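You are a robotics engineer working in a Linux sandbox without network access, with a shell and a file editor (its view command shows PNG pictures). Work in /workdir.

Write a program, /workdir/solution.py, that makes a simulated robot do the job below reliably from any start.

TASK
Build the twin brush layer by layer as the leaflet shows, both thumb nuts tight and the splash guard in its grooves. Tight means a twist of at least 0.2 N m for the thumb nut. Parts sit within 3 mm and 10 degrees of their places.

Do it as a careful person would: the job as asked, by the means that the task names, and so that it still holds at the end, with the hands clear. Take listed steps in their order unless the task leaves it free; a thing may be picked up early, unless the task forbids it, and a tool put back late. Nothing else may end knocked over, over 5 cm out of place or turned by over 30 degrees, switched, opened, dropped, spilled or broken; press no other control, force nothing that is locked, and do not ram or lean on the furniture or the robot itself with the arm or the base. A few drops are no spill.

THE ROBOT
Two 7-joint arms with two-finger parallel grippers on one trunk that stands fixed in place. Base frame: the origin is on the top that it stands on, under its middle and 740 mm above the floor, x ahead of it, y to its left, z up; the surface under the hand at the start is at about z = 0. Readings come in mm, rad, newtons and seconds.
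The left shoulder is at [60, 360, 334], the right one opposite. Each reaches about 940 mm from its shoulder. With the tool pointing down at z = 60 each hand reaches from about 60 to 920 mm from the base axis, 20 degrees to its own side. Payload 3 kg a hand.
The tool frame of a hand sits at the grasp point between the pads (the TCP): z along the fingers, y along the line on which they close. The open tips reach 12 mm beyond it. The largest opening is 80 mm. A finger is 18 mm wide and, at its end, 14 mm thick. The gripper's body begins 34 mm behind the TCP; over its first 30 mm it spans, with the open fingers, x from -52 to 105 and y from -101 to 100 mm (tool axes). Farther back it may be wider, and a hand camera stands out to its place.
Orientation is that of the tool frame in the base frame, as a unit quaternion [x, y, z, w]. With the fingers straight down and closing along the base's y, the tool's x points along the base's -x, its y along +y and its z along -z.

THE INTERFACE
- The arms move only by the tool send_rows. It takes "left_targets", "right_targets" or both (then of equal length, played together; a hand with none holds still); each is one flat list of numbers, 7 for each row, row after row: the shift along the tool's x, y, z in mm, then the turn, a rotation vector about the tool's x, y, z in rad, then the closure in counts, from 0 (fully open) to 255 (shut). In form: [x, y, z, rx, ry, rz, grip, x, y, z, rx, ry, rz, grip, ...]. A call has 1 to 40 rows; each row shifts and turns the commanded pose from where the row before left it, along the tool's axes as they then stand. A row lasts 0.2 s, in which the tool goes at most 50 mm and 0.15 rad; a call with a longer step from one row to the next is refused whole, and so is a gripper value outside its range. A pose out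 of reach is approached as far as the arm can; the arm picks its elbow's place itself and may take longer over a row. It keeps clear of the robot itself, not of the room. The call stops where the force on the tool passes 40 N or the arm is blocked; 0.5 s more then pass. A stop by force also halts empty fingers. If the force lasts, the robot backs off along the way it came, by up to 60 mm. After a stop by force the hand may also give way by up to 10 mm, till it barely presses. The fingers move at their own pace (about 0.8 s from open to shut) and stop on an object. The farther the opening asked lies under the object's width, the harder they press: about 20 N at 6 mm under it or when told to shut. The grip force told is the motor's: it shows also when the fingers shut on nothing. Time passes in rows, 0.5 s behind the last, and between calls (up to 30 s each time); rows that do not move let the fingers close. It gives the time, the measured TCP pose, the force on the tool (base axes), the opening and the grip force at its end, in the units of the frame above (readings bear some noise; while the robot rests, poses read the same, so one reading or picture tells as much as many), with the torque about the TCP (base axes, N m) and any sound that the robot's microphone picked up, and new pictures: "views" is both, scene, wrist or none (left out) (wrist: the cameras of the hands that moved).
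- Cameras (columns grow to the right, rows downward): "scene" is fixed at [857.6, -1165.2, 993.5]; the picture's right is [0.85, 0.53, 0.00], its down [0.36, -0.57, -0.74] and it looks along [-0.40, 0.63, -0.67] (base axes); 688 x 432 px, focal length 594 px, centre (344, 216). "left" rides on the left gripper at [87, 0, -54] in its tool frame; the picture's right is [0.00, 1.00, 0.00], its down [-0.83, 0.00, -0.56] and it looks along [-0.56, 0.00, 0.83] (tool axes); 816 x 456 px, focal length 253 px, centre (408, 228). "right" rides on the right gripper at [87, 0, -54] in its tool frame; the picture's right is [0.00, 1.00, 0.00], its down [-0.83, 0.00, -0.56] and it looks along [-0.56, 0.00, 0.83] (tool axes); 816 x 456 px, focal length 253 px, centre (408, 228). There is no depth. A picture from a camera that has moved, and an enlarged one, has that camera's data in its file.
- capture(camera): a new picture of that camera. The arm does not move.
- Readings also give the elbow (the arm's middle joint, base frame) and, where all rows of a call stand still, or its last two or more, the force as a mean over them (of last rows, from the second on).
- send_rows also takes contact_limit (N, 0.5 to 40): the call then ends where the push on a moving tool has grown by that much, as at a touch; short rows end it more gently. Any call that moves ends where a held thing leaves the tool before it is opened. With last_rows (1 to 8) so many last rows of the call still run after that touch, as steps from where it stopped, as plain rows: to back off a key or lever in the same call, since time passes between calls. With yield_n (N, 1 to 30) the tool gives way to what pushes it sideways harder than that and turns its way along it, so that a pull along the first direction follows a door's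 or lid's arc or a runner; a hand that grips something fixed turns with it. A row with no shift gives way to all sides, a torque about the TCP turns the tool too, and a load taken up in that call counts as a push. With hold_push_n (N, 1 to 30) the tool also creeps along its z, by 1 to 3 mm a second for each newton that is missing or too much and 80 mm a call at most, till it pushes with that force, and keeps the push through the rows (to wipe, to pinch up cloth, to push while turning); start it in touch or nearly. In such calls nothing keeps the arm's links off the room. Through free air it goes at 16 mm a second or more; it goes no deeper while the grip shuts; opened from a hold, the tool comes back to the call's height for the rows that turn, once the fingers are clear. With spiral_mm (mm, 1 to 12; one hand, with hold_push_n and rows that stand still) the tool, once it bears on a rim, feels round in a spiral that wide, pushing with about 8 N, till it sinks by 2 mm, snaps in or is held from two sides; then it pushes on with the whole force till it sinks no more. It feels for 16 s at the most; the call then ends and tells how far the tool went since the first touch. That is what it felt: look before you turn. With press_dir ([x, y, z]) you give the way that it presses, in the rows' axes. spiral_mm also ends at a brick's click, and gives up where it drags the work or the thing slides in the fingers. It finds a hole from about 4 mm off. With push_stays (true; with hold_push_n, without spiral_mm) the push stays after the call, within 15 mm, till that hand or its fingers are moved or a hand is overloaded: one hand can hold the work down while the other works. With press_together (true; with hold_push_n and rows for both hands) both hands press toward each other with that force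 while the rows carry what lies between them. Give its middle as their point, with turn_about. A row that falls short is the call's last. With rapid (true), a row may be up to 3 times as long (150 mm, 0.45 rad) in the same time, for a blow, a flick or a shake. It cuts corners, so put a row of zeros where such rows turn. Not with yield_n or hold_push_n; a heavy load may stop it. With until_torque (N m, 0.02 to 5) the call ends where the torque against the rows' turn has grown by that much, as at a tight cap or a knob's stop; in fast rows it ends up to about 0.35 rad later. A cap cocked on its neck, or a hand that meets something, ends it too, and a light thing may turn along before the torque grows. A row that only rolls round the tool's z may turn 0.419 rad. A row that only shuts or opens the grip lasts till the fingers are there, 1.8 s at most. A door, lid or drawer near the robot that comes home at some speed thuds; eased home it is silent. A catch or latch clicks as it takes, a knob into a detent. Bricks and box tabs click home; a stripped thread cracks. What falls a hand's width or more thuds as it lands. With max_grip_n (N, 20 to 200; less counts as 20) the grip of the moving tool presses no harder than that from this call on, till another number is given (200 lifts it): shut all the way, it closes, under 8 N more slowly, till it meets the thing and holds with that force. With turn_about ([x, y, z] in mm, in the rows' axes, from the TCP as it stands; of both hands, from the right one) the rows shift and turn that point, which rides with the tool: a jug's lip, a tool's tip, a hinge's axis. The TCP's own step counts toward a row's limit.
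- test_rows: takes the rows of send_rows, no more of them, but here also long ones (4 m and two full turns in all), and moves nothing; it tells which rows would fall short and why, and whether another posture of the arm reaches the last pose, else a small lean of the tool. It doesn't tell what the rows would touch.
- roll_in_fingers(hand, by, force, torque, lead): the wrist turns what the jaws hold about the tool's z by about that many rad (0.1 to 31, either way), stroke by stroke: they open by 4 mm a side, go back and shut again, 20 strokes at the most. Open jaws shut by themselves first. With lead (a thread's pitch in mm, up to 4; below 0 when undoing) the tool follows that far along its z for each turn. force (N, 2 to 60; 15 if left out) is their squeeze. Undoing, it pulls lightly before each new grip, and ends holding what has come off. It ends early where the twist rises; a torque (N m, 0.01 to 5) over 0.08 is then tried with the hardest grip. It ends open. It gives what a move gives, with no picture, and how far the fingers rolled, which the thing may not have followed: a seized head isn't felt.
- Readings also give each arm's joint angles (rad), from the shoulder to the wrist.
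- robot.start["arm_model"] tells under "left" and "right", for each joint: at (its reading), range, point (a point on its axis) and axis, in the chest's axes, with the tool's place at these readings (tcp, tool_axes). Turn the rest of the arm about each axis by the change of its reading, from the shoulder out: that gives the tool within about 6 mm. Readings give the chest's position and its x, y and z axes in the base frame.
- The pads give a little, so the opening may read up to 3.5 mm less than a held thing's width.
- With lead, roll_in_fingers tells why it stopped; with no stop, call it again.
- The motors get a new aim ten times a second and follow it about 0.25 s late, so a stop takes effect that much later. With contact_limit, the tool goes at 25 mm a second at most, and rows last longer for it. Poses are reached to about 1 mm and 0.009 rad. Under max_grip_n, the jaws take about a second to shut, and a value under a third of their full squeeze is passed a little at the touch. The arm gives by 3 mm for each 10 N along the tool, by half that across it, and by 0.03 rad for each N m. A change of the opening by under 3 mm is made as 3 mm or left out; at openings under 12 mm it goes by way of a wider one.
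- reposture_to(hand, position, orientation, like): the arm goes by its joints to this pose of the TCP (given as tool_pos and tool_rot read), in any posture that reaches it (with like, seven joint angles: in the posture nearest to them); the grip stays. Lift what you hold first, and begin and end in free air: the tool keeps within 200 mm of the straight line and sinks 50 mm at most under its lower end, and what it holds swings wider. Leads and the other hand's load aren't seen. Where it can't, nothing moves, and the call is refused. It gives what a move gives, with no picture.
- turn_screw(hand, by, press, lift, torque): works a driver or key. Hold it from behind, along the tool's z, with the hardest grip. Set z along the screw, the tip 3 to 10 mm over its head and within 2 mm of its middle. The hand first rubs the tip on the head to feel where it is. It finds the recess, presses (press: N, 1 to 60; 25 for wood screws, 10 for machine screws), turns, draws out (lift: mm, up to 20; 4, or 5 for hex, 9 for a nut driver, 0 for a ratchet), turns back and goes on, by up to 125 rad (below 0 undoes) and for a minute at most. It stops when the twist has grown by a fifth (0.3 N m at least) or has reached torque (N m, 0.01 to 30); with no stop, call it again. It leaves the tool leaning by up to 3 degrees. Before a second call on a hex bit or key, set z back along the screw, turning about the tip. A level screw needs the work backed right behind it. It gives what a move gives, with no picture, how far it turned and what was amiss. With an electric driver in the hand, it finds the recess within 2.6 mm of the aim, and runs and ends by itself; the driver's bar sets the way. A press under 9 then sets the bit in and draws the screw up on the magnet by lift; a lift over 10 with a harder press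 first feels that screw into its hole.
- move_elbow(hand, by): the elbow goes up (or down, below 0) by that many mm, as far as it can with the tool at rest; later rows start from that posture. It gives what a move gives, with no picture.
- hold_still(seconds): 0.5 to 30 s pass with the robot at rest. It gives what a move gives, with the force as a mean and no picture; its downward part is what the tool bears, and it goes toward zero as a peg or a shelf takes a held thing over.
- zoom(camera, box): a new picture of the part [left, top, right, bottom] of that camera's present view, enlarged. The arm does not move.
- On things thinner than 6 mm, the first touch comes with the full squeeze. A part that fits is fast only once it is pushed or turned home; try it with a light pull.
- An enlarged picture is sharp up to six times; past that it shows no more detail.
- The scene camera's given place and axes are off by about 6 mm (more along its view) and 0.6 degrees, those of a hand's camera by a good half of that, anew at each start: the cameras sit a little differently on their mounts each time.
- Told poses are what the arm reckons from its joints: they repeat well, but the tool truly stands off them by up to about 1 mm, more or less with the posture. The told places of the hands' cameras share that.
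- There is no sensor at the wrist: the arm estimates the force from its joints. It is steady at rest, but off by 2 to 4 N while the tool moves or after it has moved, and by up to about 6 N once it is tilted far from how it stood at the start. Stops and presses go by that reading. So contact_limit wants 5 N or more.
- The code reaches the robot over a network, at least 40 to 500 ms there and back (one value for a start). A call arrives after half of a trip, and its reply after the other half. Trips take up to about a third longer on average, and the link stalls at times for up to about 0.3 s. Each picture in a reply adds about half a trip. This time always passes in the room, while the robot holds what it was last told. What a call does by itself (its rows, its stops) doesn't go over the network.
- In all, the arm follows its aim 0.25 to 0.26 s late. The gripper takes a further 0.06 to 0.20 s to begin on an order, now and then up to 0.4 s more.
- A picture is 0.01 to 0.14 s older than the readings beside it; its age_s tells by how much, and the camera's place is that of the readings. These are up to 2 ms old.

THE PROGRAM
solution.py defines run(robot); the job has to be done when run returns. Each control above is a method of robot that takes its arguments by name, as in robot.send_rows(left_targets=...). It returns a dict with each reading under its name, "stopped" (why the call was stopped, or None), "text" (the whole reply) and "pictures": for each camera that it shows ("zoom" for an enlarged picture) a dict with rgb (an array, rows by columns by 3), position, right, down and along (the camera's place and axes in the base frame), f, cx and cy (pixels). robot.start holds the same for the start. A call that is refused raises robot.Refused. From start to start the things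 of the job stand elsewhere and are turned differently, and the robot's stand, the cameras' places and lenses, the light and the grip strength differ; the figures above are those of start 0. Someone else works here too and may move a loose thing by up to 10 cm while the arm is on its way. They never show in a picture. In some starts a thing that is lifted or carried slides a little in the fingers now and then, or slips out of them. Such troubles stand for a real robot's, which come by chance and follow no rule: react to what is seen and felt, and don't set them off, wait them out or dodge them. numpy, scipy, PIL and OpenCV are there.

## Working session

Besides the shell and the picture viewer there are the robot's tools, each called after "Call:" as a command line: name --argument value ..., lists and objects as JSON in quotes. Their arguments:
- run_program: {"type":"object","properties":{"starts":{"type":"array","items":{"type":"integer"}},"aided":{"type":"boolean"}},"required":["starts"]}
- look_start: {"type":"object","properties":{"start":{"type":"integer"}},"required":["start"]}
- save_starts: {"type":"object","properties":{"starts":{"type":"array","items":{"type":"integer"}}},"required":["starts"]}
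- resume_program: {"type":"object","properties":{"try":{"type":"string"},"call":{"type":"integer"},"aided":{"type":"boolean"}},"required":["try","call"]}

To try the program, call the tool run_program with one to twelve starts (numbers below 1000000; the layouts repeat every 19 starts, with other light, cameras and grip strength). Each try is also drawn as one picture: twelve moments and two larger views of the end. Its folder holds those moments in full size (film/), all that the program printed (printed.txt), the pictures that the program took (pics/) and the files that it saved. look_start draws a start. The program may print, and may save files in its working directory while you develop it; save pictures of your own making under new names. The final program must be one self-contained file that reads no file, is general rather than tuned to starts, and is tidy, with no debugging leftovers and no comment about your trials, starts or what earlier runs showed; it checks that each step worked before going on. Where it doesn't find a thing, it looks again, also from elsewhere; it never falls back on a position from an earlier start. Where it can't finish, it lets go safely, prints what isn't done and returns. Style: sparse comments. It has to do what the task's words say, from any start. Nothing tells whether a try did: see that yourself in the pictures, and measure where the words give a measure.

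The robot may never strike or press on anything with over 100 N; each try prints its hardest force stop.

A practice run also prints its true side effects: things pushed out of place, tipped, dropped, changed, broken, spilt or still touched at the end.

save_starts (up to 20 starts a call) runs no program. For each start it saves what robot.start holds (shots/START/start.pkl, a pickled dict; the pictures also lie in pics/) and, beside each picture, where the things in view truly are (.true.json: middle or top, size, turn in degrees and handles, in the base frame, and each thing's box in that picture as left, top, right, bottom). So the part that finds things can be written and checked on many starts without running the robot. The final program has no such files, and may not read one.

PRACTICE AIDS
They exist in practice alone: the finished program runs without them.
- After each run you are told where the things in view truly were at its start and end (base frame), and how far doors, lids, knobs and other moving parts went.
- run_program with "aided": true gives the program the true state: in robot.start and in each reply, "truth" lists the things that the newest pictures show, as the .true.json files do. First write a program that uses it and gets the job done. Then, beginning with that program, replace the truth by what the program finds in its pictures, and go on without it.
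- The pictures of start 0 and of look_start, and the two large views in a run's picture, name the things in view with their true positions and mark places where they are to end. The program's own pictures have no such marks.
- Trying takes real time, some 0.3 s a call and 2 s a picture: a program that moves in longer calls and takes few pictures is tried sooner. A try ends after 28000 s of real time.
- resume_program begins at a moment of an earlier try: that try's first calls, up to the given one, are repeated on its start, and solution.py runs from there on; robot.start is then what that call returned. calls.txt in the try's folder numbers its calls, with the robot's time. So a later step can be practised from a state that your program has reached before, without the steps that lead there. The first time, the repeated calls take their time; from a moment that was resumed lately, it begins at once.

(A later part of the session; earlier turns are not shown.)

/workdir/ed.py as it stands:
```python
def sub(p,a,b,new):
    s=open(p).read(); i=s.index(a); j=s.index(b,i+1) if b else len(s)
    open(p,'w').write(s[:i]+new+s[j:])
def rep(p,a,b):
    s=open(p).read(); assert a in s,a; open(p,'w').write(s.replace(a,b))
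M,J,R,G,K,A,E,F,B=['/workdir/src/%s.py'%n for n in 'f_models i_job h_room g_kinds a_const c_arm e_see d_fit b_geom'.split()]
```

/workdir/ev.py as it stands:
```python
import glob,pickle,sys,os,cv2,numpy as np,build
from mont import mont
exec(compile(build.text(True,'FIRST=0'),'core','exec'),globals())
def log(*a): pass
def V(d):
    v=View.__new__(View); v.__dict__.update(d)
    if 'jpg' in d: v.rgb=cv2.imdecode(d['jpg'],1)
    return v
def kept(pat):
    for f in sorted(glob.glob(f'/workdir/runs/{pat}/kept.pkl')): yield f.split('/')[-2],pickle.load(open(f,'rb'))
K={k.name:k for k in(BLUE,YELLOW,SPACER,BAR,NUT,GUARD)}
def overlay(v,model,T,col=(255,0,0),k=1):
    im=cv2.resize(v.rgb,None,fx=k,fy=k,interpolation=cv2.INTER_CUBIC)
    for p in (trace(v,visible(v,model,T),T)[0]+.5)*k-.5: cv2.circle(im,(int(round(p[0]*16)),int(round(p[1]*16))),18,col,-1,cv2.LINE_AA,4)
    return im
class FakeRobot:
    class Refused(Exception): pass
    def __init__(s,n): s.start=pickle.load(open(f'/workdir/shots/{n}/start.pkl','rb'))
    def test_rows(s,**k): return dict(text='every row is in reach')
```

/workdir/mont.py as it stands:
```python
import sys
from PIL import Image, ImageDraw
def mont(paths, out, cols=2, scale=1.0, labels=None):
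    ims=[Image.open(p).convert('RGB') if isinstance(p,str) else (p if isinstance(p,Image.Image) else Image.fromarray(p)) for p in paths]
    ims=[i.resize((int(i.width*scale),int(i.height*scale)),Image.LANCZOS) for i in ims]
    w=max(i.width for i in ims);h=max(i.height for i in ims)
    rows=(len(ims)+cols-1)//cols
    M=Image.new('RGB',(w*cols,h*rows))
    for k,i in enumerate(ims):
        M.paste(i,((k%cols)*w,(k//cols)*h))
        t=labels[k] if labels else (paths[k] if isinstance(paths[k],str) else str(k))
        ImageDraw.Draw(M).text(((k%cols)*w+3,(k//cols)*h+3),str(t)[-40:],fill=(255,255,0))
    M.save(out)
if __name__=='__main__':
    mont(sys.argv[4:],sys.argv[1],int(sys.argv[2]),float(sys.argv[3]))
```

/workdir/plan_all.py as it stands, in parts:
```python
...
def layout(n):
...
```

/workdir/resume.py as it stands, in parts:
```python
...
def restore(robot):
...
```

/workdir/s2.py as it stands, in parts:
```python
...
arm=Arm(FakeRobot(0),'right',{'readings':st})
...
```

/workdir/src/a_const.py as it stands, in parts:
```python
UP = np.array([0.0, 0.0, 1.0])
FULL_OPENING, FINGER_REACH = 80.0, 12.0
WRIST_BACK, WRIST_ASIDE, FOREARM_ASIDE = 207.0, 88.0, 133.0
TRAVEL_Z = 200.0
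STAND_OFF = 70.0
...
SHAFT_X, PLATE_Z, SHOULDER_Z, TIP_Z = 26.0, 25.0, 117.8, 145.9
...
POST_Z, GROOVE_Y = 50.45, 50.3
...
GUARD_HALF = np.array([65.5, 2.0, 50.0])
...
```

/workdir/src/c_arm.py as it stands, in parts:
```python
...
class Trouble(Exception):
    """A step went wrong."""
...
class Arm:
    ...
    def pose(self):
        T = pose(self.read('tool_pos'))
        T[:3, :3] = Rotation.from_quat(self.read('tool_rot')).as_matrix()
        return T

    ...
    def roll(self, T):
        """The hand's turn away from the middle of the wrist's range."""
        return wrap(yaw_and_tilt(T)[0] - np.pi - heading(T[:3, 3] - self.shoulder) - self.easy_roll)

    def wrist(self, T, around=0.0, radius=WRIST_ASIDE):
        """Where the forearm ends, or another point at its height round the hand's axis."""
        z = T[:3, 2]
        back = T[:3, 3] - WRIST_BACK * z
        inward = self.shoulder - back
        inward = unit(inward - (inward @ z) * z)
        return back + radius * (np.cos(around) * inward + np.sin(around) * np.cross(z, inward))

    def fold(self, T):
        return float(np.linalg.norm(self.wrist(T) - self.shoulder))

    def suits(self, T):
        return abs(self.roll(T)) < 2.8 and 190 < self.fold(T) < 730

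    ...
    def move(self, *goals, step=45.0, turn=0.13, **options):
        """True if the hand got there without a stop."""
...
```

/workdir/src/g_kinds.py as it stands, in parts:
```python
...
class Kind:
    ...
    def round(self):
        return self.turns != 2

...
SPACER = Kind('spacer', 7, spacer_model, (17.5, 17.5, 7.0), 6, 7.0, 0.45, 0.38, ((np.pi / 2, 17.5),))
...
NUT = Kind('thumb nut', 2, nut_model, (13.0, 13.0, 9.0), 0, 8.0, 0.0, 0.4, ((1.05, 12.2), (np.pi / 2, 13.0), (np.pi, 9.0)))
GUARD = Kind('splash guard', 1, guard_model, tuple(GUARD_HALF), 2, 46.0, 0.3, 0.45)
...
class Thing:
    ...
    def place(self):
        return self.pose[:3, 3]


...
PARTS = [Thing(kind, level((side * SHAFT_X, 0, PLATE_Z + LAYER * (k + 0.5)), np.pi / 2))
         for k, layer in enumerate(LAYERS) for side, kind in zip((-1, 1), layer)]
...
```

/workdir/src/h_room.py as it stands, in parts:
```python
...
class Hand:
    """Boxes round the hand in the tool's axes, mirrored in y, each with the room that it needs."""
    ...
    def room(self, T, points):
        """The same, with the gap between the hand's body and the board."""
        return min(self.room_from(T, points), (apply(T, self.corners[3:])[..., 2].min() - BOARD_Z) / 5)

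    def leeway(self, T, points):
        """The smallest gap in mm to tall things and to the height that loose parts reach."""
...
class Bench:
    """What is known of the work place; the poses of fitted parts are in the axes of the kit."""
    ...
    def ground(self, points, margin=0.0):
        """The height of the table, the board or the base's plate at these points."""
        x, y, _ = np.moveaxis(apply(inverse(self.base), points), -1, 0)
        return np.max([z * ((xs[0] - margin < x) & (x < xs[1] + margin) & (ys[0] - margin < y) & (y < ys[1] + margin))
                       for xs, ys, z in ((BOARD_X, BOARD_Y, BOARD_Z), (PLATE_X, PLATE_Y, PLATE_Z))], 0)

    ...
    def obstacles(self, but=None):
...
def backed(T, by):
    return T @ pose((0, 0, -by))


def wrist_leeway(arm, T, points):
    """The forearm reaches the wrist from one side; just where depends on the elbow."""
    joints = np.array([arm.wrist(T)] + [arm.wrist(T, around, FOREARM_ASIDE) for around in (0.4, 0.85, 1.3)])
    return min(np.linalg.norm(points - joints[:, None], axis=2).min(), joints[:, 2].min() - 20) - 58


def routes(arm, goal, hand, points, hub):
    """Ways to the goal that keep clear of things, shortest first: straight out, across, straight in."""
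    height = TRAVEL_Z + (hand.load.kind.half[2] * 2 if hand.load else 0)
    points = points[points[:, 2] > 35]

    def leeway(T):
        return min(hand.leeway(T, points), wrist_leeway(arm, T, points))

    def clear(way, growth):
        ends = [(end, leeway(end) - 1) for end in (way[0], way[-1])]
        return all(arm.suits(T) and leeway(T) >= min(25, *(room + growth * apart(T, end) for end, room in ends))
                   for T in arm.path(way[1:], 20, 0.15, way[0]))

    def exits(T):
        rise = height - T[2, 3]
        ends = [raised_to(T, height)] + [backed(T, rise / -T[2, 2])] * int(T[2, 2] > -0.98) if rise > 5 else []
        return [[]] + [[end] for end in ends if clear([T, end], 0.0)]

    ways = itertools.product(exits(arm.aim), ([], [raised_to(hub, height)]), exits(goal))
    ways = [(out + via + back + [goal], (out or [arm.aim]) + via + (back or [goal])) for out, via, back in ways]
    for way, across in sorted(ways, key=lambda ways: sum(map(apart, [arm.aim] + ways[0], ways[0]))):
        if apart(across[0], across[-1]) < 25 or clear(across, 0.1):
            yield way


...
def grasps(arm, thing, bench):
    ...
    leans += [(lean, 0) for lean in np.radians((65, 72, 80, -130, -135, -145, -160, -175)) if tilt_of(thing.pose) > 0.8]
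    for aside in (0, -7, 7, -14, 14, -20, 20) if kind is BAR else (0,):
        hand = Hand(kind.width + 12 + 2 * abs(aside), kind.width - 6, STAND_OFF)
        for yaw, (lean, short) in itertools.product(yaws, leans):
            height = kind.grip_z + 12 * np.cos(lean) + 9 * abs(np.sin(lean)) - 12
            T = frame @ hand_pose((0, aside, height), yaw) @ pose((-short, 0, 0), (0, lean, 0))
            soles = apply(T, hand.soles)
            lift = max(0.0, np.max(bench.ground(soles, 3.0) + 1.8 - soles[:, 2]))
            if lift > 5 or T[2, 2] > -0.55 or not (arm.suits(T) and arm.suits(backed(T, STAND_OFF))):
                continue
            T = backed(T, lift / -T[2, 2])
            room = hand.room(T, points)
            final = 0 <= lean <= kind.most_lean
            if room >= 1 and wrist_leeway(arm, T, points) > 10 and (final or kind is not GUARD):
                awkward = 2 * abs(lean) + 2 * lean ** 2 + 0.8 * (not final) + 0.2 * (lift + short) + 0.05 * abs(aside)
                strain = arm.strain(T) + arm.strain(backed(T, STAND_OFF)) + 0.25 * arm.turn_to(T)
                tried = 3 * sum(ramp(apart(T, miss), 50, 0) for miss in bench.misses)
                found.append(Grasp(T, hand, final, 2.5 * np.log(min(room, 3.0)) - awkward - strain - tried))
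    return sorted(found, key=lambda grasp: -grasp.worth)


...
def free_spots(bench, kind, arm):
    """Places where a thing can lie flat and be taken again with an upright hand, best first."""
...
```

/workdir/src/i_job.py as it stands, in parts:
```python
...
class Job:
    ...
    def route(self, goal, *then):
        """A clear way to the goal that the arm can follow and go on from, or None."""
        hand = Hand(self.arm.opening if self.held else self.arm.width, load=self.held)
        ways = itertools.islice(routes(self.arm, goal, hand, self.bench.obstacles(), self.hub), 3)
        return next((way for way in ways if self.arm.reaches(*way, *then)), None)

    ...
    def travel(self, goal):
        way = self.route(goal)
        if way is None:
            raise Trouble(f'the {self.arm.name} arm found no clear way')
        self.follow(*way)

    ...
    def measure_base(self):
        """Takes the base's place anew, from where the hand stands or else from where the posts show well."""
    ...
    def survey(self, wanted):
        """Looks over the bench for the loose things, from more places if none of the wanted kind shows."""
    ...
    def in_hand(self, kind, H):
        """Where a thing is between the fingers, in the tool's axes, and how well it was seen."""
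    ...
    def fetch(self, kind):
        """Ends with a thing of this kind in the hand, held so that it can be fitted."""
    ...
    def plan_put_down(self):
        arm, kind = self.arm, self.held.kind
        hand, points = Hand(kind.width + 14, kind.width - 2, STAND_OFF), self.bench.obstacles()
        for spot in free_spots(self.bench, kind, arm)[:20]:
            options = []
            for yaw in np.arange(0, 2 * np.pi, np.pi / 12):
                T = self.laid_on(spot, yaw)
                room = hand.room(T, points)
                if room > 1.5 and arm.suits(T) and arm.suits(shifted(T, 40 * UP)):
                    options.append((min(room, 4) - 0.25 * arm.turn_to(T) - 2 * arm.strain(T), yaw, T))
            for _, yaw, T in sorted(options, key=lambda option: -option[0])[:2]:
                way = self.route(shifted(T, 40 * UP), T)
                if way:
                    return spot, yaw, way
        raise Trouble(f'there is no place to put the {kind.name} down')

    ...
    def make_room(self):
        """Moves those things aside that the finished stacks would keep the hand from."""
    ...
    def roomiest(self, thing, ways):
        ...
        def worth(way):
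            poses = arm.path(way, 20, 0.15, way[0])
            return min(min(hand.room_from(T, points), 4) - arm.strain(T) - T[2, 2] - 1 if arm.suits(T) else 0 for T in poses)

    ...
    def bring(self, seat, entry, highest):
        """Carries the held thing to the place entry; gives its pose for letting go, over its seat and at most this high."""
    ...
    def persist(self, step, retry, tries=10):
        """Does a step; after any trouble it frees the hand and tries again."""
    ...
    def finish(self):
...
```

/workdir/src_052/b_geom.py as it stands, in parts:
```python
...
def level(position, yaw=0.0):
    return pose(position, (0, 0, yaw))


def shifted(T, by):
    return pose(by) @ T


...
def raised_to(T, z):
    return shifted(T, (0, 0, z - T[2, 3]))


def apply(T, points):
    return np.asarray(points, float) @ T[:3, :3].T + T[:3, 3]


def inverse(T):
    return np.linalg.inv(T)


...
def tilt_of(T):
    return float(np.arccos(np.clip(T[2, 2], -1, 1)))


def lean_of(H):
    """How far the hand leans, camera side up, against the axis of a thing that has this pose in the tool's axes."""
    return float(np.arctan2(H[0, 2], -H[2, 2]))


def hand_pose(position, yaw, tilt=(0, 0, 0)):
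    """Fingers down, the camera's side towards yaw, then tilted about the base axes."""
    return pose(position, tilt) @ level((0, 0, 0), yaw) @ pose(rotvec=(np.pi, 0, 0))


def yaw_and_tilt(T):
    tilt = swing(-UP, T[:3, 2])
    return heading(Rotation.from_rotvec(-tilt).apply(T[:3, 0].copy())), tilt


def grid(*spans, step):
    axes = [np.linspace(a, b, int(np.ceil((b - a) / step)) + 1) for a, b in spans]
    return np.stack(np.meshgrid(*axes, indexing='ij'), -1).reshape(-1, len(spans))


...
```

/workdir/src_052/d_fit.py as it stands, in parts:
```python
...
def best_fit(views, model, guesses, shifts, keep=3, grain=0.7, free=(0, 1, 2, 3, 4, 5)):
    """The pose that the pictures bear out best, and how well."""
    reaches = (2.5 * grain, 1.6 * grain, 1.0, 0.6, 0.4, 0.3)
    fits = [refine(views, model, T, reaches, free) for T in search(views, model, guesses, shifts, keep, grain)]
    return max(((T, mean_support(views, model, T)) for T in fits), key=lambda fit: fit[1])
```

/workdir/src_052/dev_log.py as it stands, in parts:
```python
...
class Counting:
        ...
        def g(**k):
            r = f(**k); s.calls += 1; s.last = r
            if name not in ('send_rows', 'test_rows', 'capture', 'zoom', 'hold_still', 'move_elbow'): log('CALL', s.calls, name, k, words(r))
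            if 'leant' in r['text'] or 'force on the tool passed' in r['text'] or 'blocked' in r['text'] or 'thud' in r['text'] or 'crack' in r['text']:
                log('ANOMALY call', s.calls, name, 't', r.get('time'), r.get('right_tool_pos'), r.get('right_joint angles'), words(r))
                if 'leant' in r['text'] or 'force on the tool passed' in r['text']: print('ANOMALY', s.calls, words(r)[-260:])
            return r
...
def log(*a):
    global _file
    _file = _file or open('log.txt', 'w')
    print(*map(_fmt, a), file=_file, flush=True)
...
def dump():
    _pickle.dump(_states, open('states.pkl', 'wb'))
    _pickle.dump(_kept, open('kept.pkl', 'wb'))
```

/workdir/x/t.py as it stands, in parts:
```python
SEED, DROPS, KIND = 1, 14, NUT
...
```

```bash
cd /workdir; cat > sim_all.py <<'E'
from plan_all import *
from multiprocessing import Pool
import ev
OLD=os.environ.get('OLD')
if OLD:
    def wl(arm,T,points):
        w=arm.wrist(T); return min(np.linalg.norm(points-w,axis=1).min(),w[2]-35)-62
    ev.wrist_leeway=wl
def one(n):
    J=layout(n); o=[]; arm=J.arm
    J.bench.holder=next(t.pose for t in J.bench.loose if t.kind is GUARD)
    def follow(*g,**k): arm.aim=g[-1]; arm.shared['readings']={**arm.shared['readings'],'right_tool_pos':g[-1][:3,3],'right_tool_rot':Rotation.from_matrix(g[-1][:3,:3]).as_quat(),'stopped':None}; return True
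    def grip(w): arm.width=w; arm.shared['readings']={**arm.shared['readings'],'right_opening':w+12 if w not in (80,) and not J.held and J._closing else w}
    clasp=J.clasp; J._closing=False
    def cl(t): J._closing=True; clasp(t); J._closing=False
    J.clasp=cl
    J.follow=follow; arm.move=follow; arm.grip=grip; J.examine=lambda *a:True; J.check_hold=lambda:None; J.in_hand=lambda k,H:(H,1)
    J.survey=lambda k:J.bench.loose.append(Thing(k,level(free_spots(J.bench,k,arm)[0]+k.half[2]*UP)))
    def lg(*a):
        if a[0] in('BLOCKER','MAKE ROOM','DRAW OUT'): o.append(a[0][:4]+' '+a[1][:3])
        if a[0]=='grasp' and (abs(a[7])>17 or a[11]<1.8): o.append('(%d,%d)l%d t%d r%.1f'%(*a[1][:2],a[7],a[5],a[11]))
    ev.log=lg
    follow(J.hub)
    try:
        J.make_room()
        for part in PARTS:
            kind=part.kind; J.fetch(kind)
            if kind is GUARD: J.bring(part.pose,(0,GROOVE_Y+32,POST_Z+GUARD_HALF[2]+14),part.pose[2,3]+6)
            elif kind is NUT: J.bring(raised_to(part.pose,155),(*part.place[:2],169),155)
            else: J.bring(part.pose,(*part.place[:2],TIP_Z+kind.half[2]+12),max(part.pose[2,3],SHOULDER_Z+1))
            follow(raised_to(arm.aim,200)); J.held=None; J.bench.fitted.append(part)
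    except Trouble as e: o.append('FAIL %s'%e)
    return '%d %s'%(n,'; '.join(o))
if __name__=='__main__':
    with Pool(os.cpu_count()) as p:
        for r in p.imap(one,map(int,sys.argv[1:]) if sys.argv[1:] else range(19)): print(r,flush=True)
E
export OMP_NUM_THREADS=1 OPENBLAS_NUM_THREADS=1; time python3 sim_all.py > v/new.txt; OLD=1 python3 sim_all.py > v/old.txt; cat v/new.txt; diff v/new.txt v/old.txt | grep '^>'
```

```text
Still running in the background as job /tmp/bash_jobs.1000/899cf9a88816 (pid 10404).
real	8m13.299s
user	15m53.041s
sys	0m12.777s
```

```bash
cat /tmp/bash_jobs.1000/899cf9a88816/stdout
```

```text
0 MAKE bri; (222,-272)l49 t33 r3.4; (118,-172)l33 t18 r5.0; (111,8)l33 t32 r2.3; FAIL the fingers did not close on the splash guard
1 MAKE bri; BLOC blu; (282,-426)l25 t21 r4.9; FAIL the right arm found no clear way
2 MAKE bri; (190,-160)l24 t24 r5.0; (221,-353)l24 t24 r5.0; (40,-208)l32 t32 r3.5; FAIL the fingers did not close on the splash guard
3 MAKE bri; (118,-185)l45 t34 r3.8; DRAW blu; (203,-34)l25 t25 r5.0; FAIL the blue ring cannot be fitted as it is held
4 MAKE bri; FAIL the blue ring cannot be fitted as it is held
5 MAKE bri; (126,-40)l33 t32 r3.4; (248,-257)l25 t24 r4.2; (322,53)l-24 t23 r1.5; FAIL the fingers did not close on the splash guard
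6 MAKE bri; BLOC blu; (300,-370)l25 t19 r5.0; (303,-40)l-24 t23 r1.9; (144,36)l-24 t24 r1.5; (89,-150)l32 t15 r4.4; FAIL there is no place to put the spacer down
7 MAKE bri; (267,-367)l24 t24 r5.0; (208,-290)l24 t24 r5.0; (195,64)l50 t50 r1.1; FAIL the fingers did not close on the splash guard
8 MAKE bri; BLOC yel; (293,-369)l25 t19 r5.0; (267,-267)l25 t25 r3.0; (164,-195)l24 t24 r5.0; (105,-88)l33 t32 r4.5; FAIL the fingers did not close on the splash guard
9 MAKE bri; (149,-172)l25 t25 r5.0; (245,-296)l45 t29 r4.1; (323,57)l-24 t24 r1.5; FAIL the fingers did not close on the splash guard
10 MAKE bri; (298,85)l-24 t23 r3.2; (241,-364)l24 t24 r5.0; (45,-160)l32 t32 r3.5; FAIL there is no place to put the spacer down
11 MAKE bri; (248,-305)l45 t30 r3.6; (143,-194)l45 t27 r5.0; (221,1)l40 t39 r4.2; FAIL there is no place to put the thumb nut down
12 MAKE bri; (119,-207)l24 t24 r4.5; (246,-379)l25 t25 r5.0; (211,-262)l50 t33 r3.5; (285,93)l-24 t23 r2.7; FAIL the fingers did not close on the splash guard
13 MAKE bri; (264,-420)l25 t25 r5.0; (248,-206)l24 t24 r5.0; (90,-202)l24 t24 r5.0; (142,4)l24 t24 r4.2; FAIL the fingers did not close on the splash guard
14 MAKE bri; (287,-422)l25 t24 r5.0; (530,-215)l24 t24 r2.9; (214,-182)l24 t24 r5.0; (185,73)l32 t32 r2.4; FAIL the fingers did not close on the splash guard
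15 MAKE bri; (269,-364)l24 t24 r5.0; (117,-43)l33 t32 r4.3; FAIL the fingers did not close on the splash guard
16 MAKE bri; (102,-165)l45 t34 r3.8; (136,-27)l24 t24 r3.4; (213,-264)l50 t33 r3.4; (191,69)l45 t45 r3.0; FAIL the fingers did not close on the splash guard
17 MAKE bri; (76,-206)l32 t32 r3.0; (198,-248)l50 t31 r5.0; DRAW blu; (128,78)l25 t20 r4.2; (115,-42)l33 t32 r4.4; FAIL the fingers did not close on the splash guard
18 MAKE bri; (239,-357)l25 t25 r5.0; (195,-248)l50 t33 r4.6; (123,-106)l24 t24 r5.0; FAIL the fingers did not close on the splash guard
> 0 MAKE bri; (222,-272)l49 t33 r3.4; (118,-171)l45 t29 r4.2; FAIL the fingers did not close on the splash guard
> 1 MAKE bri; BLOC blu; (282,-426)l25 t21 r4.9; (694,-333)l-34 t9 r1.9; (98,-232)l45 t36 r3.3; FAIL the fingers did not close on the splash guard
> 3 MAKE bri; (118,-185)l40 t29 r4.9; (210,-286)l45 t36 r3.4; FAIL the fingers did not close on the splash guard
> 5 MAKE bri; (248,-257)l25 t24 r4.2; (322,53)l-24 t23 r1.5; FAIL the fingers did not close on the splash guard
> 6 MAKE bri; BLOC blu; (300,-370)l25 t19 r5.0; (89,-150)l45 t28 r4.4; (303,-40)l-24 t23 r1.9; FAIL the fingers did not close on the splash guard
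> 7 MAKE bri; (267,-367)l24 t24 r5.0; (208,-290)l24 t24 r5.0; (112,-118)l25 t25 r3.7; FAIL the fingers did not close on the splash guard
> 8 MAKE bri; BLOC yel; (293,-369)l25 t19 r5.0; (267,-267)l25 t25 r3.0; (164,-195)l24 t24 r5.0; (105,-88)l24 t24 r3.4; FAIL the fingers did not close on the splash guard
> 10 MAKE bri; (298,85)l-24 t23 r3.2; (241,-364)l24 t24 r5.0; (45,-160)l33 t32 r3.3; FAIL the fingers did not close on the splash guard
> 11 MAKE bri; (248,-305)l45 t30 r3.6; (143,-194)l45 t29 r4.4; FAIL the fingers did not close on the splash guard
> 12 MAKE bri; (119,-207)l24 t24 r5.0; (246,-379)l25 t25 r5.0; (211,-262)l50 t33 r3.5; (285,93)l-24 t23 r2.7; FAIL the fingers did not close on the splash guard
> 13 MAKE bri; (264,-420)l25 t25 r5.0; (248,-206)l24 t24 r5.0; (90,-202)l24 t24 r5.0; FAIL the fingers did not close on the splash guard
> 14 MAKE bri; (287,-422)l25 t24 r5.0; (530,-215)l24 t24 r2.9; (214,-182)l24 t24 r5.0; (100,-121)l25 t25 r4.1; FAIL the fingers did not close on the splash guard
> 15 MAKE bri; (269,-364)l24 t24 r5.0; FAIL the fingers did not close on the splash guard
> 16 MAKE bri; (102,-165)l40 t29 r5.0; (213,-264)l50 t33 r3.4; FAIL the fingers did not close on the splash guard
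> 17 MAKE bri; (76,-206)l32 t32 r3.0; (198,-248)l50 t31 r5.0; FAIL the fingers did not close on the splash guard
> 18 MAKE bri; (239,-357)l25 t25 r5.0; (195,-248)l50 t33 r4.6; FAIL the fingers did not close on the splash guard
```

```bash
cd /workdir; cat > s.py <<'E'
from ed import *
sub(R,'def wrist_leeway','def routes','''def wrist_leeway(arm, T, points):
    """The gap round the wrist and round the bulge at its side, whose place varies with the elbow's."""
    wrist, low = arm.wrist(T), points[points[:, 2] < TIP_Z + 15]
    bulges = np.array([arm.wrist(T, around, BULGE_ASIDE) for around in (0.35, 0.75, 1.15)])
    return min(np.linalg.norm(points - wrist, axis=1).min() - 62, wrist[2] - 97,
               np.linalg.norm(low - bulges[:, None], axis=2).min() - 52, bulges[:, 2].min() - 60)


''')
rep(K,"FOREARM_ASIDE = 207.0, 88.0, 133.0","BULGE_ASIDE = 207.0, 88.0, 119.0")
E
python3 s.py; sed -i '$d' s2.py; python3 s2.py | awk '{print $NF}'; sed -i "s/arm.shared\['readings'\]={\*\*arm.shared\['readings'\],'right_opening':w+12 if/arm.shared['readings']={**arm.shared['readings'],'right_opening':(w+12 if w else 3) if/" sim_all.py; export OMP_NUM_THREADS=1 OPENBLAS_NUM_THREADS=1; time python3 sim_all.py > v/new.txt; cat v/new.txt
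```

```text
1.0
2.0
-6.0
-2.0
-36.0
-10.0
0 MAKE bri; (222,-272)l49 t33 r3.4; (118,-171)l45 t29 r4.2
1 MAKE bri; BLOC blu; (282,-426)l25 t21 r4.9; (694,-333)l-34 t9 r1.9; (98,-232)l45 t36 r3.3
2 MAKE bri; (190,-160)l24 t24 r5.0; (221,-353)l24 t24 r5.0; (40,-208)l32 t32 r3.5
3 MAKE bri; (118,-185)l40 t29 r4.9; (210,-286)l45 t36 r3.4
4 MAKE bri; FAIL the blue ring cannot be fitted as it is held
5 MAKE bri; (248,-257)l25 t24 r4.2; (322,53)l-24 t23 r1.5
6 MAKE bri; BLOC blu; (300,-370)l25 t19 r5.0; (89,-150)l45 t28 r4.4; (303,-40)l-24 t23 r1.9
7 MAKE bri; (267,-367)l24 t24 r5.0; (112,-118)l25 t25 r3.7; (208,-290)l24 t24 r5.0; (195,64)l25 t24 r2.0
8 MAKE bri; BLOC yel; (293,-369)l25 t19 r5.0; (267,-267)l25 t25 r3.0; (164,-195)l24 t24 r5.0; (105,-88)l24 t24 r3.4
9 MAKE bri; (149,-172)l25 t25 r5.0; (245,-296)l45 t29 r4.1; (323,57)l-24 t24 r1.5
10 MAKE bri; (298,85)l-24 t23 r3.2; (241,-364)l24 t24 r5.0; (45,-160)l33 t32 r3.3
11 MAKE bri; (248,-305)l45 t30 r3.6; (143,-194)l45 t29 r4.4
12 MAKE bri; (119,-207)l24 t24 r5.0; (246,-379)l25 t25 r5.0; (211,-262)l50 t33 r3.5; (285,93)l-24 t23 r2.7
13 MAKE bri; (264,-420)l25 t25 r5.0; (248,-206)l24 t24 r5.0; (90,-202)l24 t24 r5.0
14 MAKE bri; (287,-422)l25 t24 r5.0; (530,-215)l24 t24 r2.9; (214,-182)l24 t24 r5.0; (100,-121)l25 t25 r4.1
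15 MAKE bri; (269,-364)l24 t24 r5.0
16 MAKE bri; (102,-165)l40 t29 r5.0; (213,-264)l50 t33 r3.4
17 MAKE bri; (76,-206)l32 t32 r3.0; (198,-248)l50 t31 r5.0
18 MAKE bri; (239,-357)l25 t25 r5.0; (195,-248)l50 t33 r4.6
real	8m59.957s
user	17m1.570s
sys	0m15.446s
```

```bash
cd /workdir; cat > s.py <<'E'
from ed import *
rep(R,'''def routes(arm''','''def arm_fits(arm, T, points):
    """Whether the arm can take this pose and back out of it."""
    return all(arm.suits(P) and wrist_leeway(arm, P, points) > 8 for P in (T, backed(T, STAND_OFF)))


def routes(arm''')
rep(R,"if lift > 5 or T[2, 2] > -0.55 or not (arm.suits(T) and arm.suits(backed(T, STAND_OFF))):","if lift > 5 or T[2, 2] > -0.55 or not arm.suits(T):")
rep(R,"if room >= 1 and wrist_leeway(arm, T, points) > 10 and (final or kind is not GUARD):","if room >= 1 and (final or kind is not GUARD) and arm_fits(arm, T, points):")
rep(J,"if room > 1.5 and arm.suits(T) and arm.suits(shifted(T, 40 * UP)):","if room > 1.5 and arm.suits(shifted(T, 40 * UP)) and arm_fits(arm, T, points):")
rep(J,"- T[2, 2] - 1 if arm.suits(T) else 0 for T in poses)","- T[2, 2] - 1 if arm_fits(arm, T, points) else 0\n                       for T in poses)")
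E
python3 s.py; python3 - <<'E'
from plan_all import *
J=layout(4)
for t in J.bench.loose: print(t.kind.name,t.place,np.degrees(tilt_of(t.pose)).round())
E
```

```text
blue ring [ 203. -193.   16.] 0.0
spacer [ 626. -404.   16.] 0.0
yellow ring [ 441. -570.    7.] 0.0
spacer [438. -59.  16.] 0.0
blue ring [ 339. -134.   16.] 0.0
spacer [ 590. -226.   16.] 0.0
yellow ring [ 544. -340.   16.] 0.0
spacer [244. -23.  16.] 0.0
blue ring [ 270. -341.   10.] 10.0
spacer [ 667. -346.   16.] 0.0
yellow ring [ 544. -474.   16.] 0.0
spacer [  78. -126.   13.] 22.0
blue ring [327.  95.  15.] 21.0
spacer [ 624. -514.   16.] 0.0
bridge bar [ 357. -322.   21.] 0.0
splash guard [283.  35.  59.] 0.0
```

```bash
cd /workdir; cat > s.py <<'E'
from sim_all import *
import traceback
b=Job.bring
def br(self,seat,entry,highest):
    print('bring',self.held.kind.name,self.held.pose.round(2).tolist(),self.arm.aim[:3,3].round(),self.arm.opening)
    try: return b(self,seat,entry,highest)
    except Trouble:
        import pickle; print('fail; roll',self.arm.roll(self.arm.aim),'fold',self.arm.fold(self.arm.aim))
        hand=Hand(self.arm.opening,load=self.held); pts=self.bench.obstacles(); pts=pts[pts[:,2]>35]
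        for z in range(0,160,20):
            T=shifted(self.arm.aim,z*UP); print(z,hand.leeway(T,pts),wrist_leeway(self.arm,T,pts),self.arm.suits(T),self.arm.fold(T))
        raise
Job.bring=br
print(one(4))
E
python3 s.py
```

```text
bring blue ring [[-0.98, -0.2, 0.0, -0.0], [-0.2, 0.98, 0.0, 0.0], [-0.0, 0.0, -1.0, 7.0], [0.0, 0.0, 0.0, 1.0]] [ 339. -134.   93.] 58.0
bring spacer [[0.81, -0.58, 0.0, 0.0], [-0.58, -0.81, -0.0, 0.0], [0.0, -0.0, -1.0, 7.0], [0.0, 0.0, 0.0, 1.0]] [ 667. -346.   93.] 35.0
bring spacer [[0.77, 0.63, -0.0, 0.0], [0.63, -0.77, 0.0, 0.0], [0.0, -0.0, -1.0, 7.0], [0.0, 0.0, 0.0, 1.0]] [ 590. -226.   93.] 35.0
bring yellow ring [[-0.22, 0.98, 0.0, 0.0], [0.98, 0.22, 0.0, 0.0], [0.0, 0.0, -1.0, 7.0], [0.0, 0.0, 0.0, 1.0]] [ 544. -474.   93.] 58.0
bring blue ring [[-0.26, -0.95, 0.14, -1.13], [-0.96, 0.27, 0.0, 0.0], [-0.04, -0.13, -0.99, 8.06], [0.0, 0.0, 0.0, 1.0]] [337. 109.  91.] 58.0
fail; roll 1.7206625130190165 fold 509.04449775735674
0 19.879641618097757 134.7273861603923 True 509.04449775735674
20 16.075064850455817 144.46218777018862 True 508.61528389943396
40 13.627612661409952 154.2535943624723 True 508.97220744713707
60 12.172201486890469 164.09423798910288 True 510.1136181026214
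80 15.029222884933047 173.97794512580725 True 512.0342694938283
100 22.756155035781703 184.5766307521294 True 514.7254385547407
120 32.00090066701355 196.29127765588044 True 518.175120110348
140 40.0 208.97718678303028 True 522.3682867466302
4 MAKE bri; FAIL the blue ring cannot be fitted as it is held
```

```bash
cd /workdir; cat > s.py <<'E'
from ed import *
rep(R,"def clear(way, growth):","def clear(way, ample, growth=0.0):")
rep(R,"leeway(T) >= min(25, *(room","leeway(T) >= min(ample, *(room")
rep(R,"clear([T, end], 0.0)","clear([T, end], 10)")
rep(R,"clear(across, 0.1)","clear(across, 25, 0.1)")
E
python3 s.py; export OMP_NUM_THREADS=1 OPENBLAS_NUM_THREADS=1; (python3 sim_all.py > v/new2.txt 2>&1 &) 
cat > x/flip2.py <<'E'
def run(robot):
    J = restore(robot); robot = J.robot; arm = J.arm
    rng = np.random.default_rng(SEED)
    kind = KIND
    def again():
        J.travel(J.hub); J.measure_base(); J.survey(kind); J.fetch(kind)
    def first(): raise Trouble('dropped')
    try:
        J.bench.loose = [t for t in J.bench.loose if t.kind is not kind or kind is SPACER]
        J.persist(lambda: J.fetch(kind), again)
        for n in range(DROPS):
            for _ in range(200):
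                spot = apply(J.bench.base, (rng.choice([-1, 1, 1]) * rng.uniform(110, 400), rng.uniform(-140, 130), 0))
                lean = rng.uniform(*LEANS) * rng.choice([-1, 1])
                T = hand_pose(spot + (30 + 75 * abs(lean)) * UP, rng.uniform(0, 2 * np.pi)) @ pose(rotvec=(0, lean, 0))
                pts = J.bench.obstacles()
                if arm_fits(arm, T, pts) and wrist_leeway(arm, T, pts) > 40 and Hand(60).room(T, pts) > 4 and J.route(T): break
            try:
                J.travel(T)
                J.held = None; arm.grip(kind.width + 20)
                log('DROP', n, np.degrees(lean), apply(inverse(J.bench.base), arm.pose[:3, 3]), 'call', robot.calls)
                arm.move(raised_to(arm.aim, 220), hand_pose(spot + 220 * UP, yaw_and_tilt(arm.aim)[0]))
            except Trouble as t: log('TEST MOVE', t)
            J.persist(first, again, 6)
            log('HELD', J.in_hand(kind, J.held.pose)[1], np.degrees(lean_of(J.held.pose)))
    except Trouble as t:
        print('gave up', t)
    finally:
        dump()
    J.finish()
E
(echo "SEED, DROPS, KIND, LEANS = 2, 16, NUT, (0.7, 1.1)"; cat x/flip2.py) > x/t.py; python3 resume.py 052_start54 16 x/t.py
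```

```text
resume at call 640 STEP thumb nut [ 26.   0. 141.]
```

Call:
resume_program --try "052_start54" --call 640

```text
start 54: the program ran to its end; ended at 1432 s after 545 calls; force stops 0; side effects: none; picture: runs/055_start54/film.png
truly, at the start (base frame, mm): blue brush ring middle [216.0, -262.0, 14.0], turned -146.0 degrees; spacer middle [549.0, -174.0, 16.0], turned 59.0 degrees; yellow brush ring middle [412.0, -388.0, 16.0], turned 47.0 degrees; spacer middle [437.0, -62.0, 16.0], turned 107.0 degrees; blue brush ring middle [339.0, -134.0, 16.0], turned -23.0 degrees; spacer middle [648.0, -355.0, 16.0], turned 157.0 degrees; yellow brush ring middle [571.0, -314.0, 16.0], turned 177.0 degrees; spacer middle [310.0, 57.0, 16.0], turned -48.0 degrees; blue brush ring middle [104.0, -164.0, 11.0], turned -149.0 degrees; spacer middle [484.0, -119.0, 16.0], turned -179.0 degrees; yellow brush ring middle [440.0, -496.0, 12.0], turned 60.0 degrees; spacer middle [136.0, -27.0, 16.0], turned 60.0 degrees; blue brush ring middle [206.0, -62.0, 16.0], turned 91.0 degrees; spacer middle [623.0, -558.0, 16.0], turned -137.0 degrees; bridge bar middle [357.0, -322.0, 21.0], turned -45.0 degrees; splash guard middle [283.0, 35.0, 59.0], turned -45.0 degrees
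truly, at the end (base frame, mm): blue brush ring middle [409.0, -233.0, 116.0], turned -167.0 degrees; spacer middle [409.0, -232.0, 74.0], turned 71.0 degrees; yellow brush ring middle [446.0, -269.0, 74.0], turned 74.0 degrees; spacer middle [409.0, -232.0, 102.0], turned 74.0 degrees; blue brush ring middle [409.0, -232.0, 32.0], turned -46.0 degrees; spacer middle [409.0, -232.0, 46.0], turned -166.0 degrees; yellow brush ring middle [446.0, -270.0, 46.0], turned -167.0 degrees; spacer middle [445.0, -270.0, 116.0], turned -166.0 degrees; blue brush ring middle [409.0, -232.0, 88.0], turned 134.0 degrees; yellow brush ring middle [445.0, -269.0, 102.0], turned 133.0 degrees; blue brush ring middle [409.0, -232.0, 60.0], turned 74.0 degrees; bridge bar middle [427.0, -252.0, 127.0], turned -47.0 degrees; splash guard middle [283.0, 35.0, 59.0], turned -45.0 degrees; thumb nut middle [409.0, -232.0, 141.0], turned -84.0 degrees; thumb nut middle [552.0, -349.0, 22.0], turned 85.0 degrees; twin brush base middle [433.0, -245.0, 77.0], turned -46.0 degrees
Trouble: the thumb nut is no longer where it was seen.
Trouble: the thumb nut is no longer where it was seen.
Trouble: the thumb nut is no longer where it was seen.
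Trouble: the thumb nut is no longer where it was seen.
Trouble: the thumb nut is no longer where it was seen.
Trouble: dropped.
Trouble: dropped.
Trouble: dropped.
Trouble: dropped.
Trouble: the thumb nut is no longer where it was seen.
Trouble: the thumb nut is no longer where it was seen.
Trouble: the thumb nut is no longer where it was seen.
Trouble: the thumb nut is no longer where it was seen.
Trouble: the thumb nut is no longer where it was seen.
gave up the trouble does not go away
Not fitted: thumb nut, splash guard.
```

```bash
cd /workdir; cut -c1-150 runs/055_start54/log.txt | grep -v -E "^   stage|regrip|stroke|^CALL|REPOST|^guard|examine splash guard|^base|^gripped|^in hand"; cat v/new2.txt | grep -c . ; grep FAIL v/new2.txt
cat > s.py <<'E'
from ev import *
ims=[]
for name,ks in kept('055_start54'):
    ex=[k for k in ks if k['tag']=='examine' and k['kind']=='thumb nut']
    for i,k in enumerate(ex):
        v=V(k['views'][0])
        if k['quality']<0.5: ims.append(cv2.resize(overlay(v,nut_model,k['T']),(408,228)))
print(len(ims))
ims=ims[:12]
while len(ims)%3: ims.append(ims[0]*0)
cv2.imwrite('v/nut.png',np.vstack([np.hstack(ims[i:i+3]) for i in range(0,len(ims),3)])[...,::-1])
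E
python3 s.py
```

```text
survey [('thu', 781, -543, 9), ('spl', 284, 36, 59)]
examine thumb nut 0.78 [786.7 -542.9 10.6] 179.16
examine thumb nut 0.69 [787.0 -542.5 10.4] 179.82
grasp [787.0 -542.4 19.1] roll 60.97 tilt 35.13 rel -145.00 fold 655.36 room 3.44
put down [498.1 -502.0 9.0] [-0.5 0.2 0.2] [0.5 -2.9 0.2]
examine thumb nut 0.25 [480.9 -518.4 19.2] 71.04
TROUBLE Trouble('the thumb nut is no longer where it was seen') 787.60
survey [('thu', 462, -555, 9), ('spl', 284, 36, 59)]
examine thumb nut 0.77 [463.0 -555.8 9.9] 178.93
examine thumb nut 0.69 [463.3 -555.7 10.2] 179.84
grasp [463.3 -555.7 18.9] roll 33.44 tilt 34.84 rel -145.00 fold 419.21 room 3.48
put down [498.9 -501.9 9.0] [0.4 -0.3 0.5] [1.7 -0.7 4.1]
examine thumb nut 0.21 [491.2 -515.4 14.9] 67.62
TROUBLE Trouble('the thumb nut is no longer where it was seen') 845.80
survey [('thu', 454, -553, 9), ('spl', 284, 36, 59)]
examine thumb nut 0.80 [454.1 -550.6 9.1] 179.07
examine thumb nut 0.68 [454.2 -550.6 9.0] 179.78
grasp [454.2 -550.6 17.7] roll 24.88 tilt 34.82 rel -145.00 fold 425.17 room 3.22
put down [499.1 -502.2 9.0] [0.2 -0.2 -0.5] [2.1 0.4 3.2]
examine thumb nut 0.21 [490.5 -517.5 18.9] 67.63
TROUBLE Trouble('the thumb nut is no longer where it was seen') 908.70
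survey [('thu', 448, -552, 9), ('spl', 284, 36, 59)]
examine thumb nut 0.77 [449.2 -551.5 9.8] 178.94
examine thumb nut 0.77 [449.0 -551.7 9.2] 179.64
grasp [449.0 -551.7 17.9] roll 33.45 tilt 35.35 rel -145.00 fold 407.08 room 3.15
put down [498.8 -501.9 9.0] [0.4 0.1 0.4] [0.6 0.1 1.6]
examine thumb nut 0.21 [487.0 -513.0 17.7] 67.41
TROUBLE Trouble('the thumb nut is no longer where it was seen') 962.70
survey [('thu', 459, -550, 9), ('spl', 284, 36, 59)]
examine thumb nut 0.77 [458.3 -548.1 9.2] 179.12
examine thumb nut 0.76 [458.3 -548.4 8.1] 179.53
grasp [458.4 -548.3 16.9] roll 33.35 tilt 35.43 rel -145.00 fold 414.57 room 2.92
put down [498.4 -501.9 9.0] [0.1 -0.4 -0.2] [3.1 -0.6 0.6]
examine thumb nut 0.18 [480.4 -519.0 23.6] 62.41
TROUBLE Trouble('the thumb nut is no longer where it was seen') 1026.80
survey [('thu', 479, -533, 14), ('spl', 284, 36, 59)]
examine thumb nut 0.70 [478.9 -532.6 12.8] 60.77
examine thumb nut 0.94 [478.9 -533.1 12.5] 58.91
grasp [471.9 -539.4 18.1] roll 20.61 tilt 18.91 rel 40.00 fold 361.17 room 3.96
put down [499.1 -501.8 9.0] [0.3 -0.6 0.2] [-0.3 -2.3 1.4]
examine thumb nut 0.78 [499.3 -502.3 19.0] 0.00
grasp [499.3 -502.3 27.0] roll 18.73 tilt 0.00 rel 0.00 fold 386.94 room 5.00
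DROP 0 -42.21 [196.8 79.6 85.7] call 269
TROUBLE Trouble('dropped') 1089.80
survey [('thu', 626, -331, 18), ('spl', 284, 36, 59)]
examine thumb nut 0.59 [627.9 -328.6 20.1] 44.22
examine thumb nut 0.64 [628.9 -328.7 21.4] 48.88
grasp [622.9 -334.0 28.4] roll -6.56 tilt 23.88 rel 25.00 fold 439.19 room 3.88
put down [499.1 -501.8 9.0] [-0.0 0.6 -0.5] [0.0 -1.6 0.7]
examine thumb nut 0.81 [499.1 -501.4 18.8] 0.00
grasp [499.1 -501.4 26.8] roll -1.80 tilt 0.00 rel 0.00 fold 386.48 room 5.00
HELD 0.76 0.00
DROP 1 -59.57 [367.5 43.5 108.1] call 329
TROUBLE Trouble('dropped') 1165.30
survey [('thu', 720, -477, 18), ('spl', 284, 36, 59)]
examine thumb nut 0.83 [723.3 -474.3 21.9] 59.73
examine thumb nut 0.87 [723.2 -474.2 21.4] 59.26
grasp [717.5 -481.7 27.0] roll 18.29 tilt 26.26 rel 33.00 fold 561.40 room 2.57
put down [499.4 -502.1 9.0] [-0.3 -0.8 0.7] [-0.3 -3.5 3.7]
examine thumb nut 0.78 [498.7 -503.1 19.0] 0.00
grasp [498.7 -503.1 27.0] roll 14.71 tilt 0.00 rel -0.00 fold 386.57 room 5.00
HELD 0.75 -0.11
DROP 2 49.44 [281.8 66.5 94.1] call 383
TROUBLE Trouble('dropped') 1231.60
survey [('thu', 678, -387, 18), ('spl', 284, 36, 59)]
examine thumb nut 0.83 [679.9 -387.4 18.8] 0.00
grasp [679.9 -387.4 26.8] roll 38.09 tilt 0.00 rel -0.00 fold 541.80 room 5.00
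HELD 0.77 0.01
DROP 3 -42.69 [162.4 23.2 86.3] call 418
TROUBLE Trouble('dropped') 1275.20
survey [('thu', 555, -351, 18), ('spl', 284, 36, 59)]
examine thumb nut 0.30 [553.1 -344.7 17.8] 177.84
TROUBLE Trouble('the thumb nut is no longer where it was seen') 1301.40
survey [('thu', 553, -349, 18), ('spl', 284, 36, 59)]
examine thumb nut 0.30 [564.8 -344.0 28.7] 89.51
TROUBLE Trouble('the thumb nut is no longer where it was seen') 1329.80
survey [('thu', 555, -348, 18), ('spl', 284, 36, 59)]
examine thumb nut 0.29 [553.8 -347.7 20.9] 59.06
TROUBLE Trouble('the thumb nut is no longer where it was seen') 1358.00
survey [('thu', 554, -350, 18), ('spl', 284, 36, 59)]
examine thumb nut 0.29 [553.8 -345.5 18.2] 62.38
TROUBLE Trouble('the thumb nut is no longer where it was seen') 1391.90
survey [('thu', 554, -349, 18), ('spl', 284, 36, 59)]
examine thumb nut 0.36 [552.8 -349.9 22.5] 25.38
TROUBLE Trouble('the thumb nut is no longer where it was seen') 1422.30
19
10
```

View /workdir/v/nut.png

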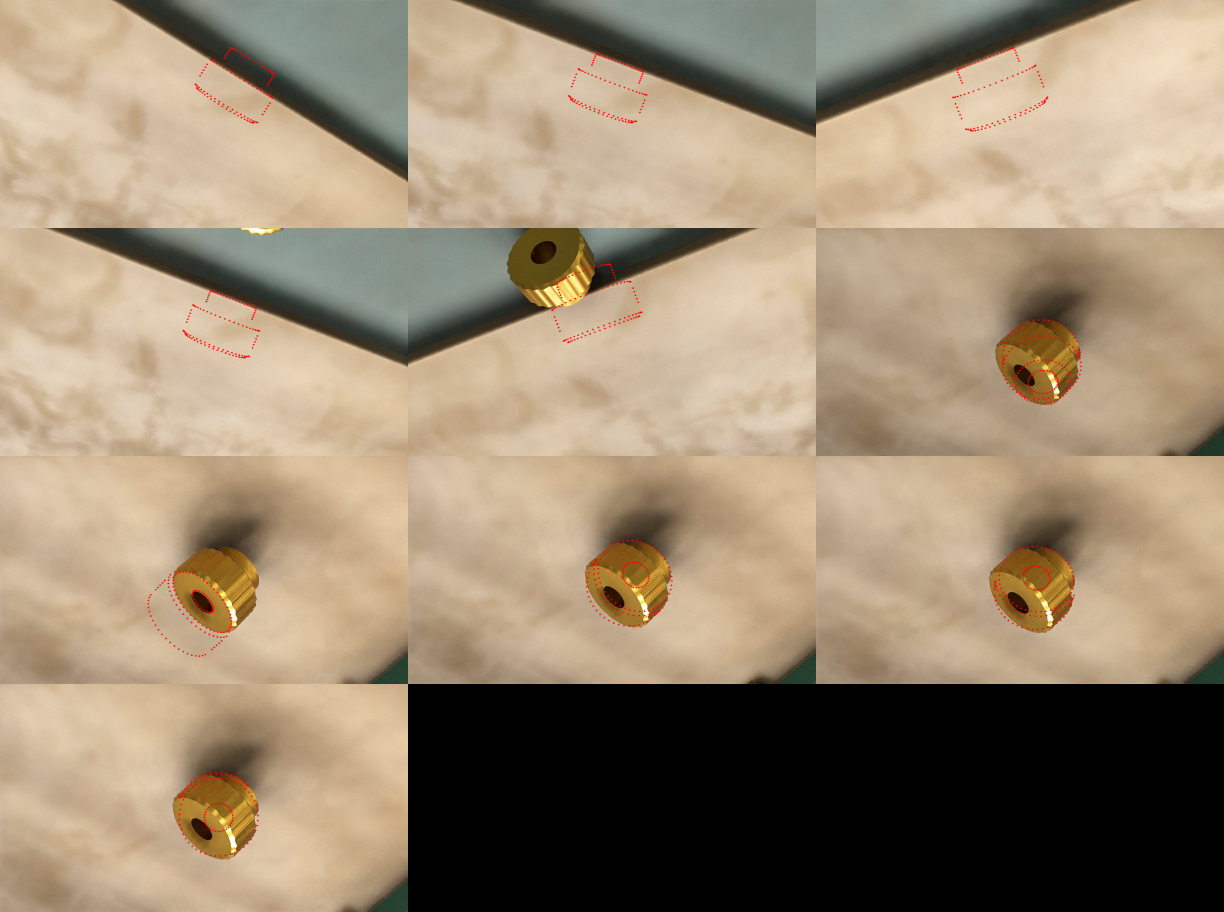

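```bash
cd /workdir; cat > s.py <<'E'
from ev import *
import time
from multiprocessing import Pool
cases=[]
S=pickle.load(open('runs/052_start54/states.pkl','rb'))[-1]; bench=Bench(S['base'],[],list(PARTS[:16]),[],[])
for name,ks in kept('05[45]_start54'):
    for k in ks:
        if k['tag']=='examine' and k['kind']=='thumb nut' and (30<np.degrees(tilt_of(k['T']))<150 and k['quality']>0.5 or 0.28<k['quality']<0.5): cases.append(k)
print(len(cases))
def f(a):
    grain,step,keep=a; out=[]; t0=time.time()
    for k in cases:
        v=V(k['views'][0]); place=k['guess'][:3,3]; fits=[]
        shifts=grid((-16,16),(-16,16),(0,0),step=1.2*grain)
        for tilt,height in NUT.tumbles[:2]:
            middle=(*place[:2],bench.ground(place)+height)
            g=[level(middle,w)@pose(rotvec=(0,tilt,0)) for w in np.radians(np.arange(0,360,step))]
            fits.append(best_fit([v],nut_model,g,shifts,keep,grain))
        T,q=max(fits,key=lambda f:f[1]); out.append('%2d/%d'%(q*100,np.degrees(tilt_of(T))))
    return '%s %.1fs '%(a,(time.time()-t0)/len(cases))+' '.join(out)
with Pool(2) as p:
    for r in p.imap(f,[(0.7,15,3),(0.7,7.5,3),(0.7,5,4),(1.1,10,4),(1.1,7.5,5),(1.5,10,5)]): print(r)
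E
OMP_NUM_THREADS=1 OPENBLAS_NUM_THREADS=1 python3 s.py
```

```text
39
(0.7, 15, 3) 0.9s 85/60 83/60 81/60 82/62 77/62 75/89 72/90 82/59 76/60 77/59 83/60 80/59 79/60 77/60 80/60 79/60 80/60 77/59 79/60 83/60 83/60 37/50 83/60 76/60 84/90 71/89 84/60 75/60 70/60 93/59 57/44 62/48 83/59 88/57 28/58 30/89 28/58 30/62 28/57
(0.7, 7.5, 3) 1.8s 86/60 83/60 81/60 82/62 77/62 75/89 72/90 82/59 81/60 78/59 88/60 82/59 87/60 79/60 79/60 80/60 80/60 78/59 84/60 84/60 83/60 33/49 83/60 77/60 84/90 71/89 84/60 82/60 73/60 93/59 61/42 42/36 83/59 87/60 33/88 30/89 33/88 29/88 29/88
(0.7, 5, 4) 2.6s 86/60 84/60 82/60 83/62 81/63 75/89 72/90 82/59 80/60 78/59 87/60 80/59 85/60 80/60 81/60 82/60 82/60 77/59 85/60 84/60 83/60 36/51 84/60 81/60 84/90 71/89 84/60 79/60 74/60 93/59 68/42 47/41 83/59 87/60 34/89 34/88 35/88 34/89 34/88
(1.1, 10, 4) 0.6s 85/60 83/60 82/60 83/62 79/57 75/89 72/90 80/59 80/60 78/59 87/60 80/59 86/60 80/60 81/60 82/60 82/60 77/59 85/60 84/60 84/60 36/51 83/60 81/60 84/90 71/89 84/60 80/60 74/60 93/59 84/41 44/34 83/59 84/58 31/88 34/89 33/88 34/89 35/88
(1.1, 7.5, 5) 0.7s 86/60 83/60 81/60 82/62 79/57 75/89 72/90 82/59 81/60 78/59 88/60 82/59 87/60 79/60 79/60 80/60 80/60 78/59 84/60 84/60 84/60 35/50 83/60 77/60 84/90 71/89 84/60 82/60 74/60 93/59 81/41 50/47 83/59 87/59 35/89 34/88 35/88 34/89 35/88
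(1.5, 10, 5) 0.4s 85/60 83/60 82/60 84/62 79/49 75/89 72/89 80/59 80/60 78/59 87/60 80/59 86/60 80/60 81/60 82/60 82/60 77/59 85/60 84/60 84/60 35/48 83/60 81/60 84/90 71/89 84/60 80/60 71/59 82/61 84/41 51/48 81/59 86/61 34/89 33/88 34/88 33/88 32/42
```

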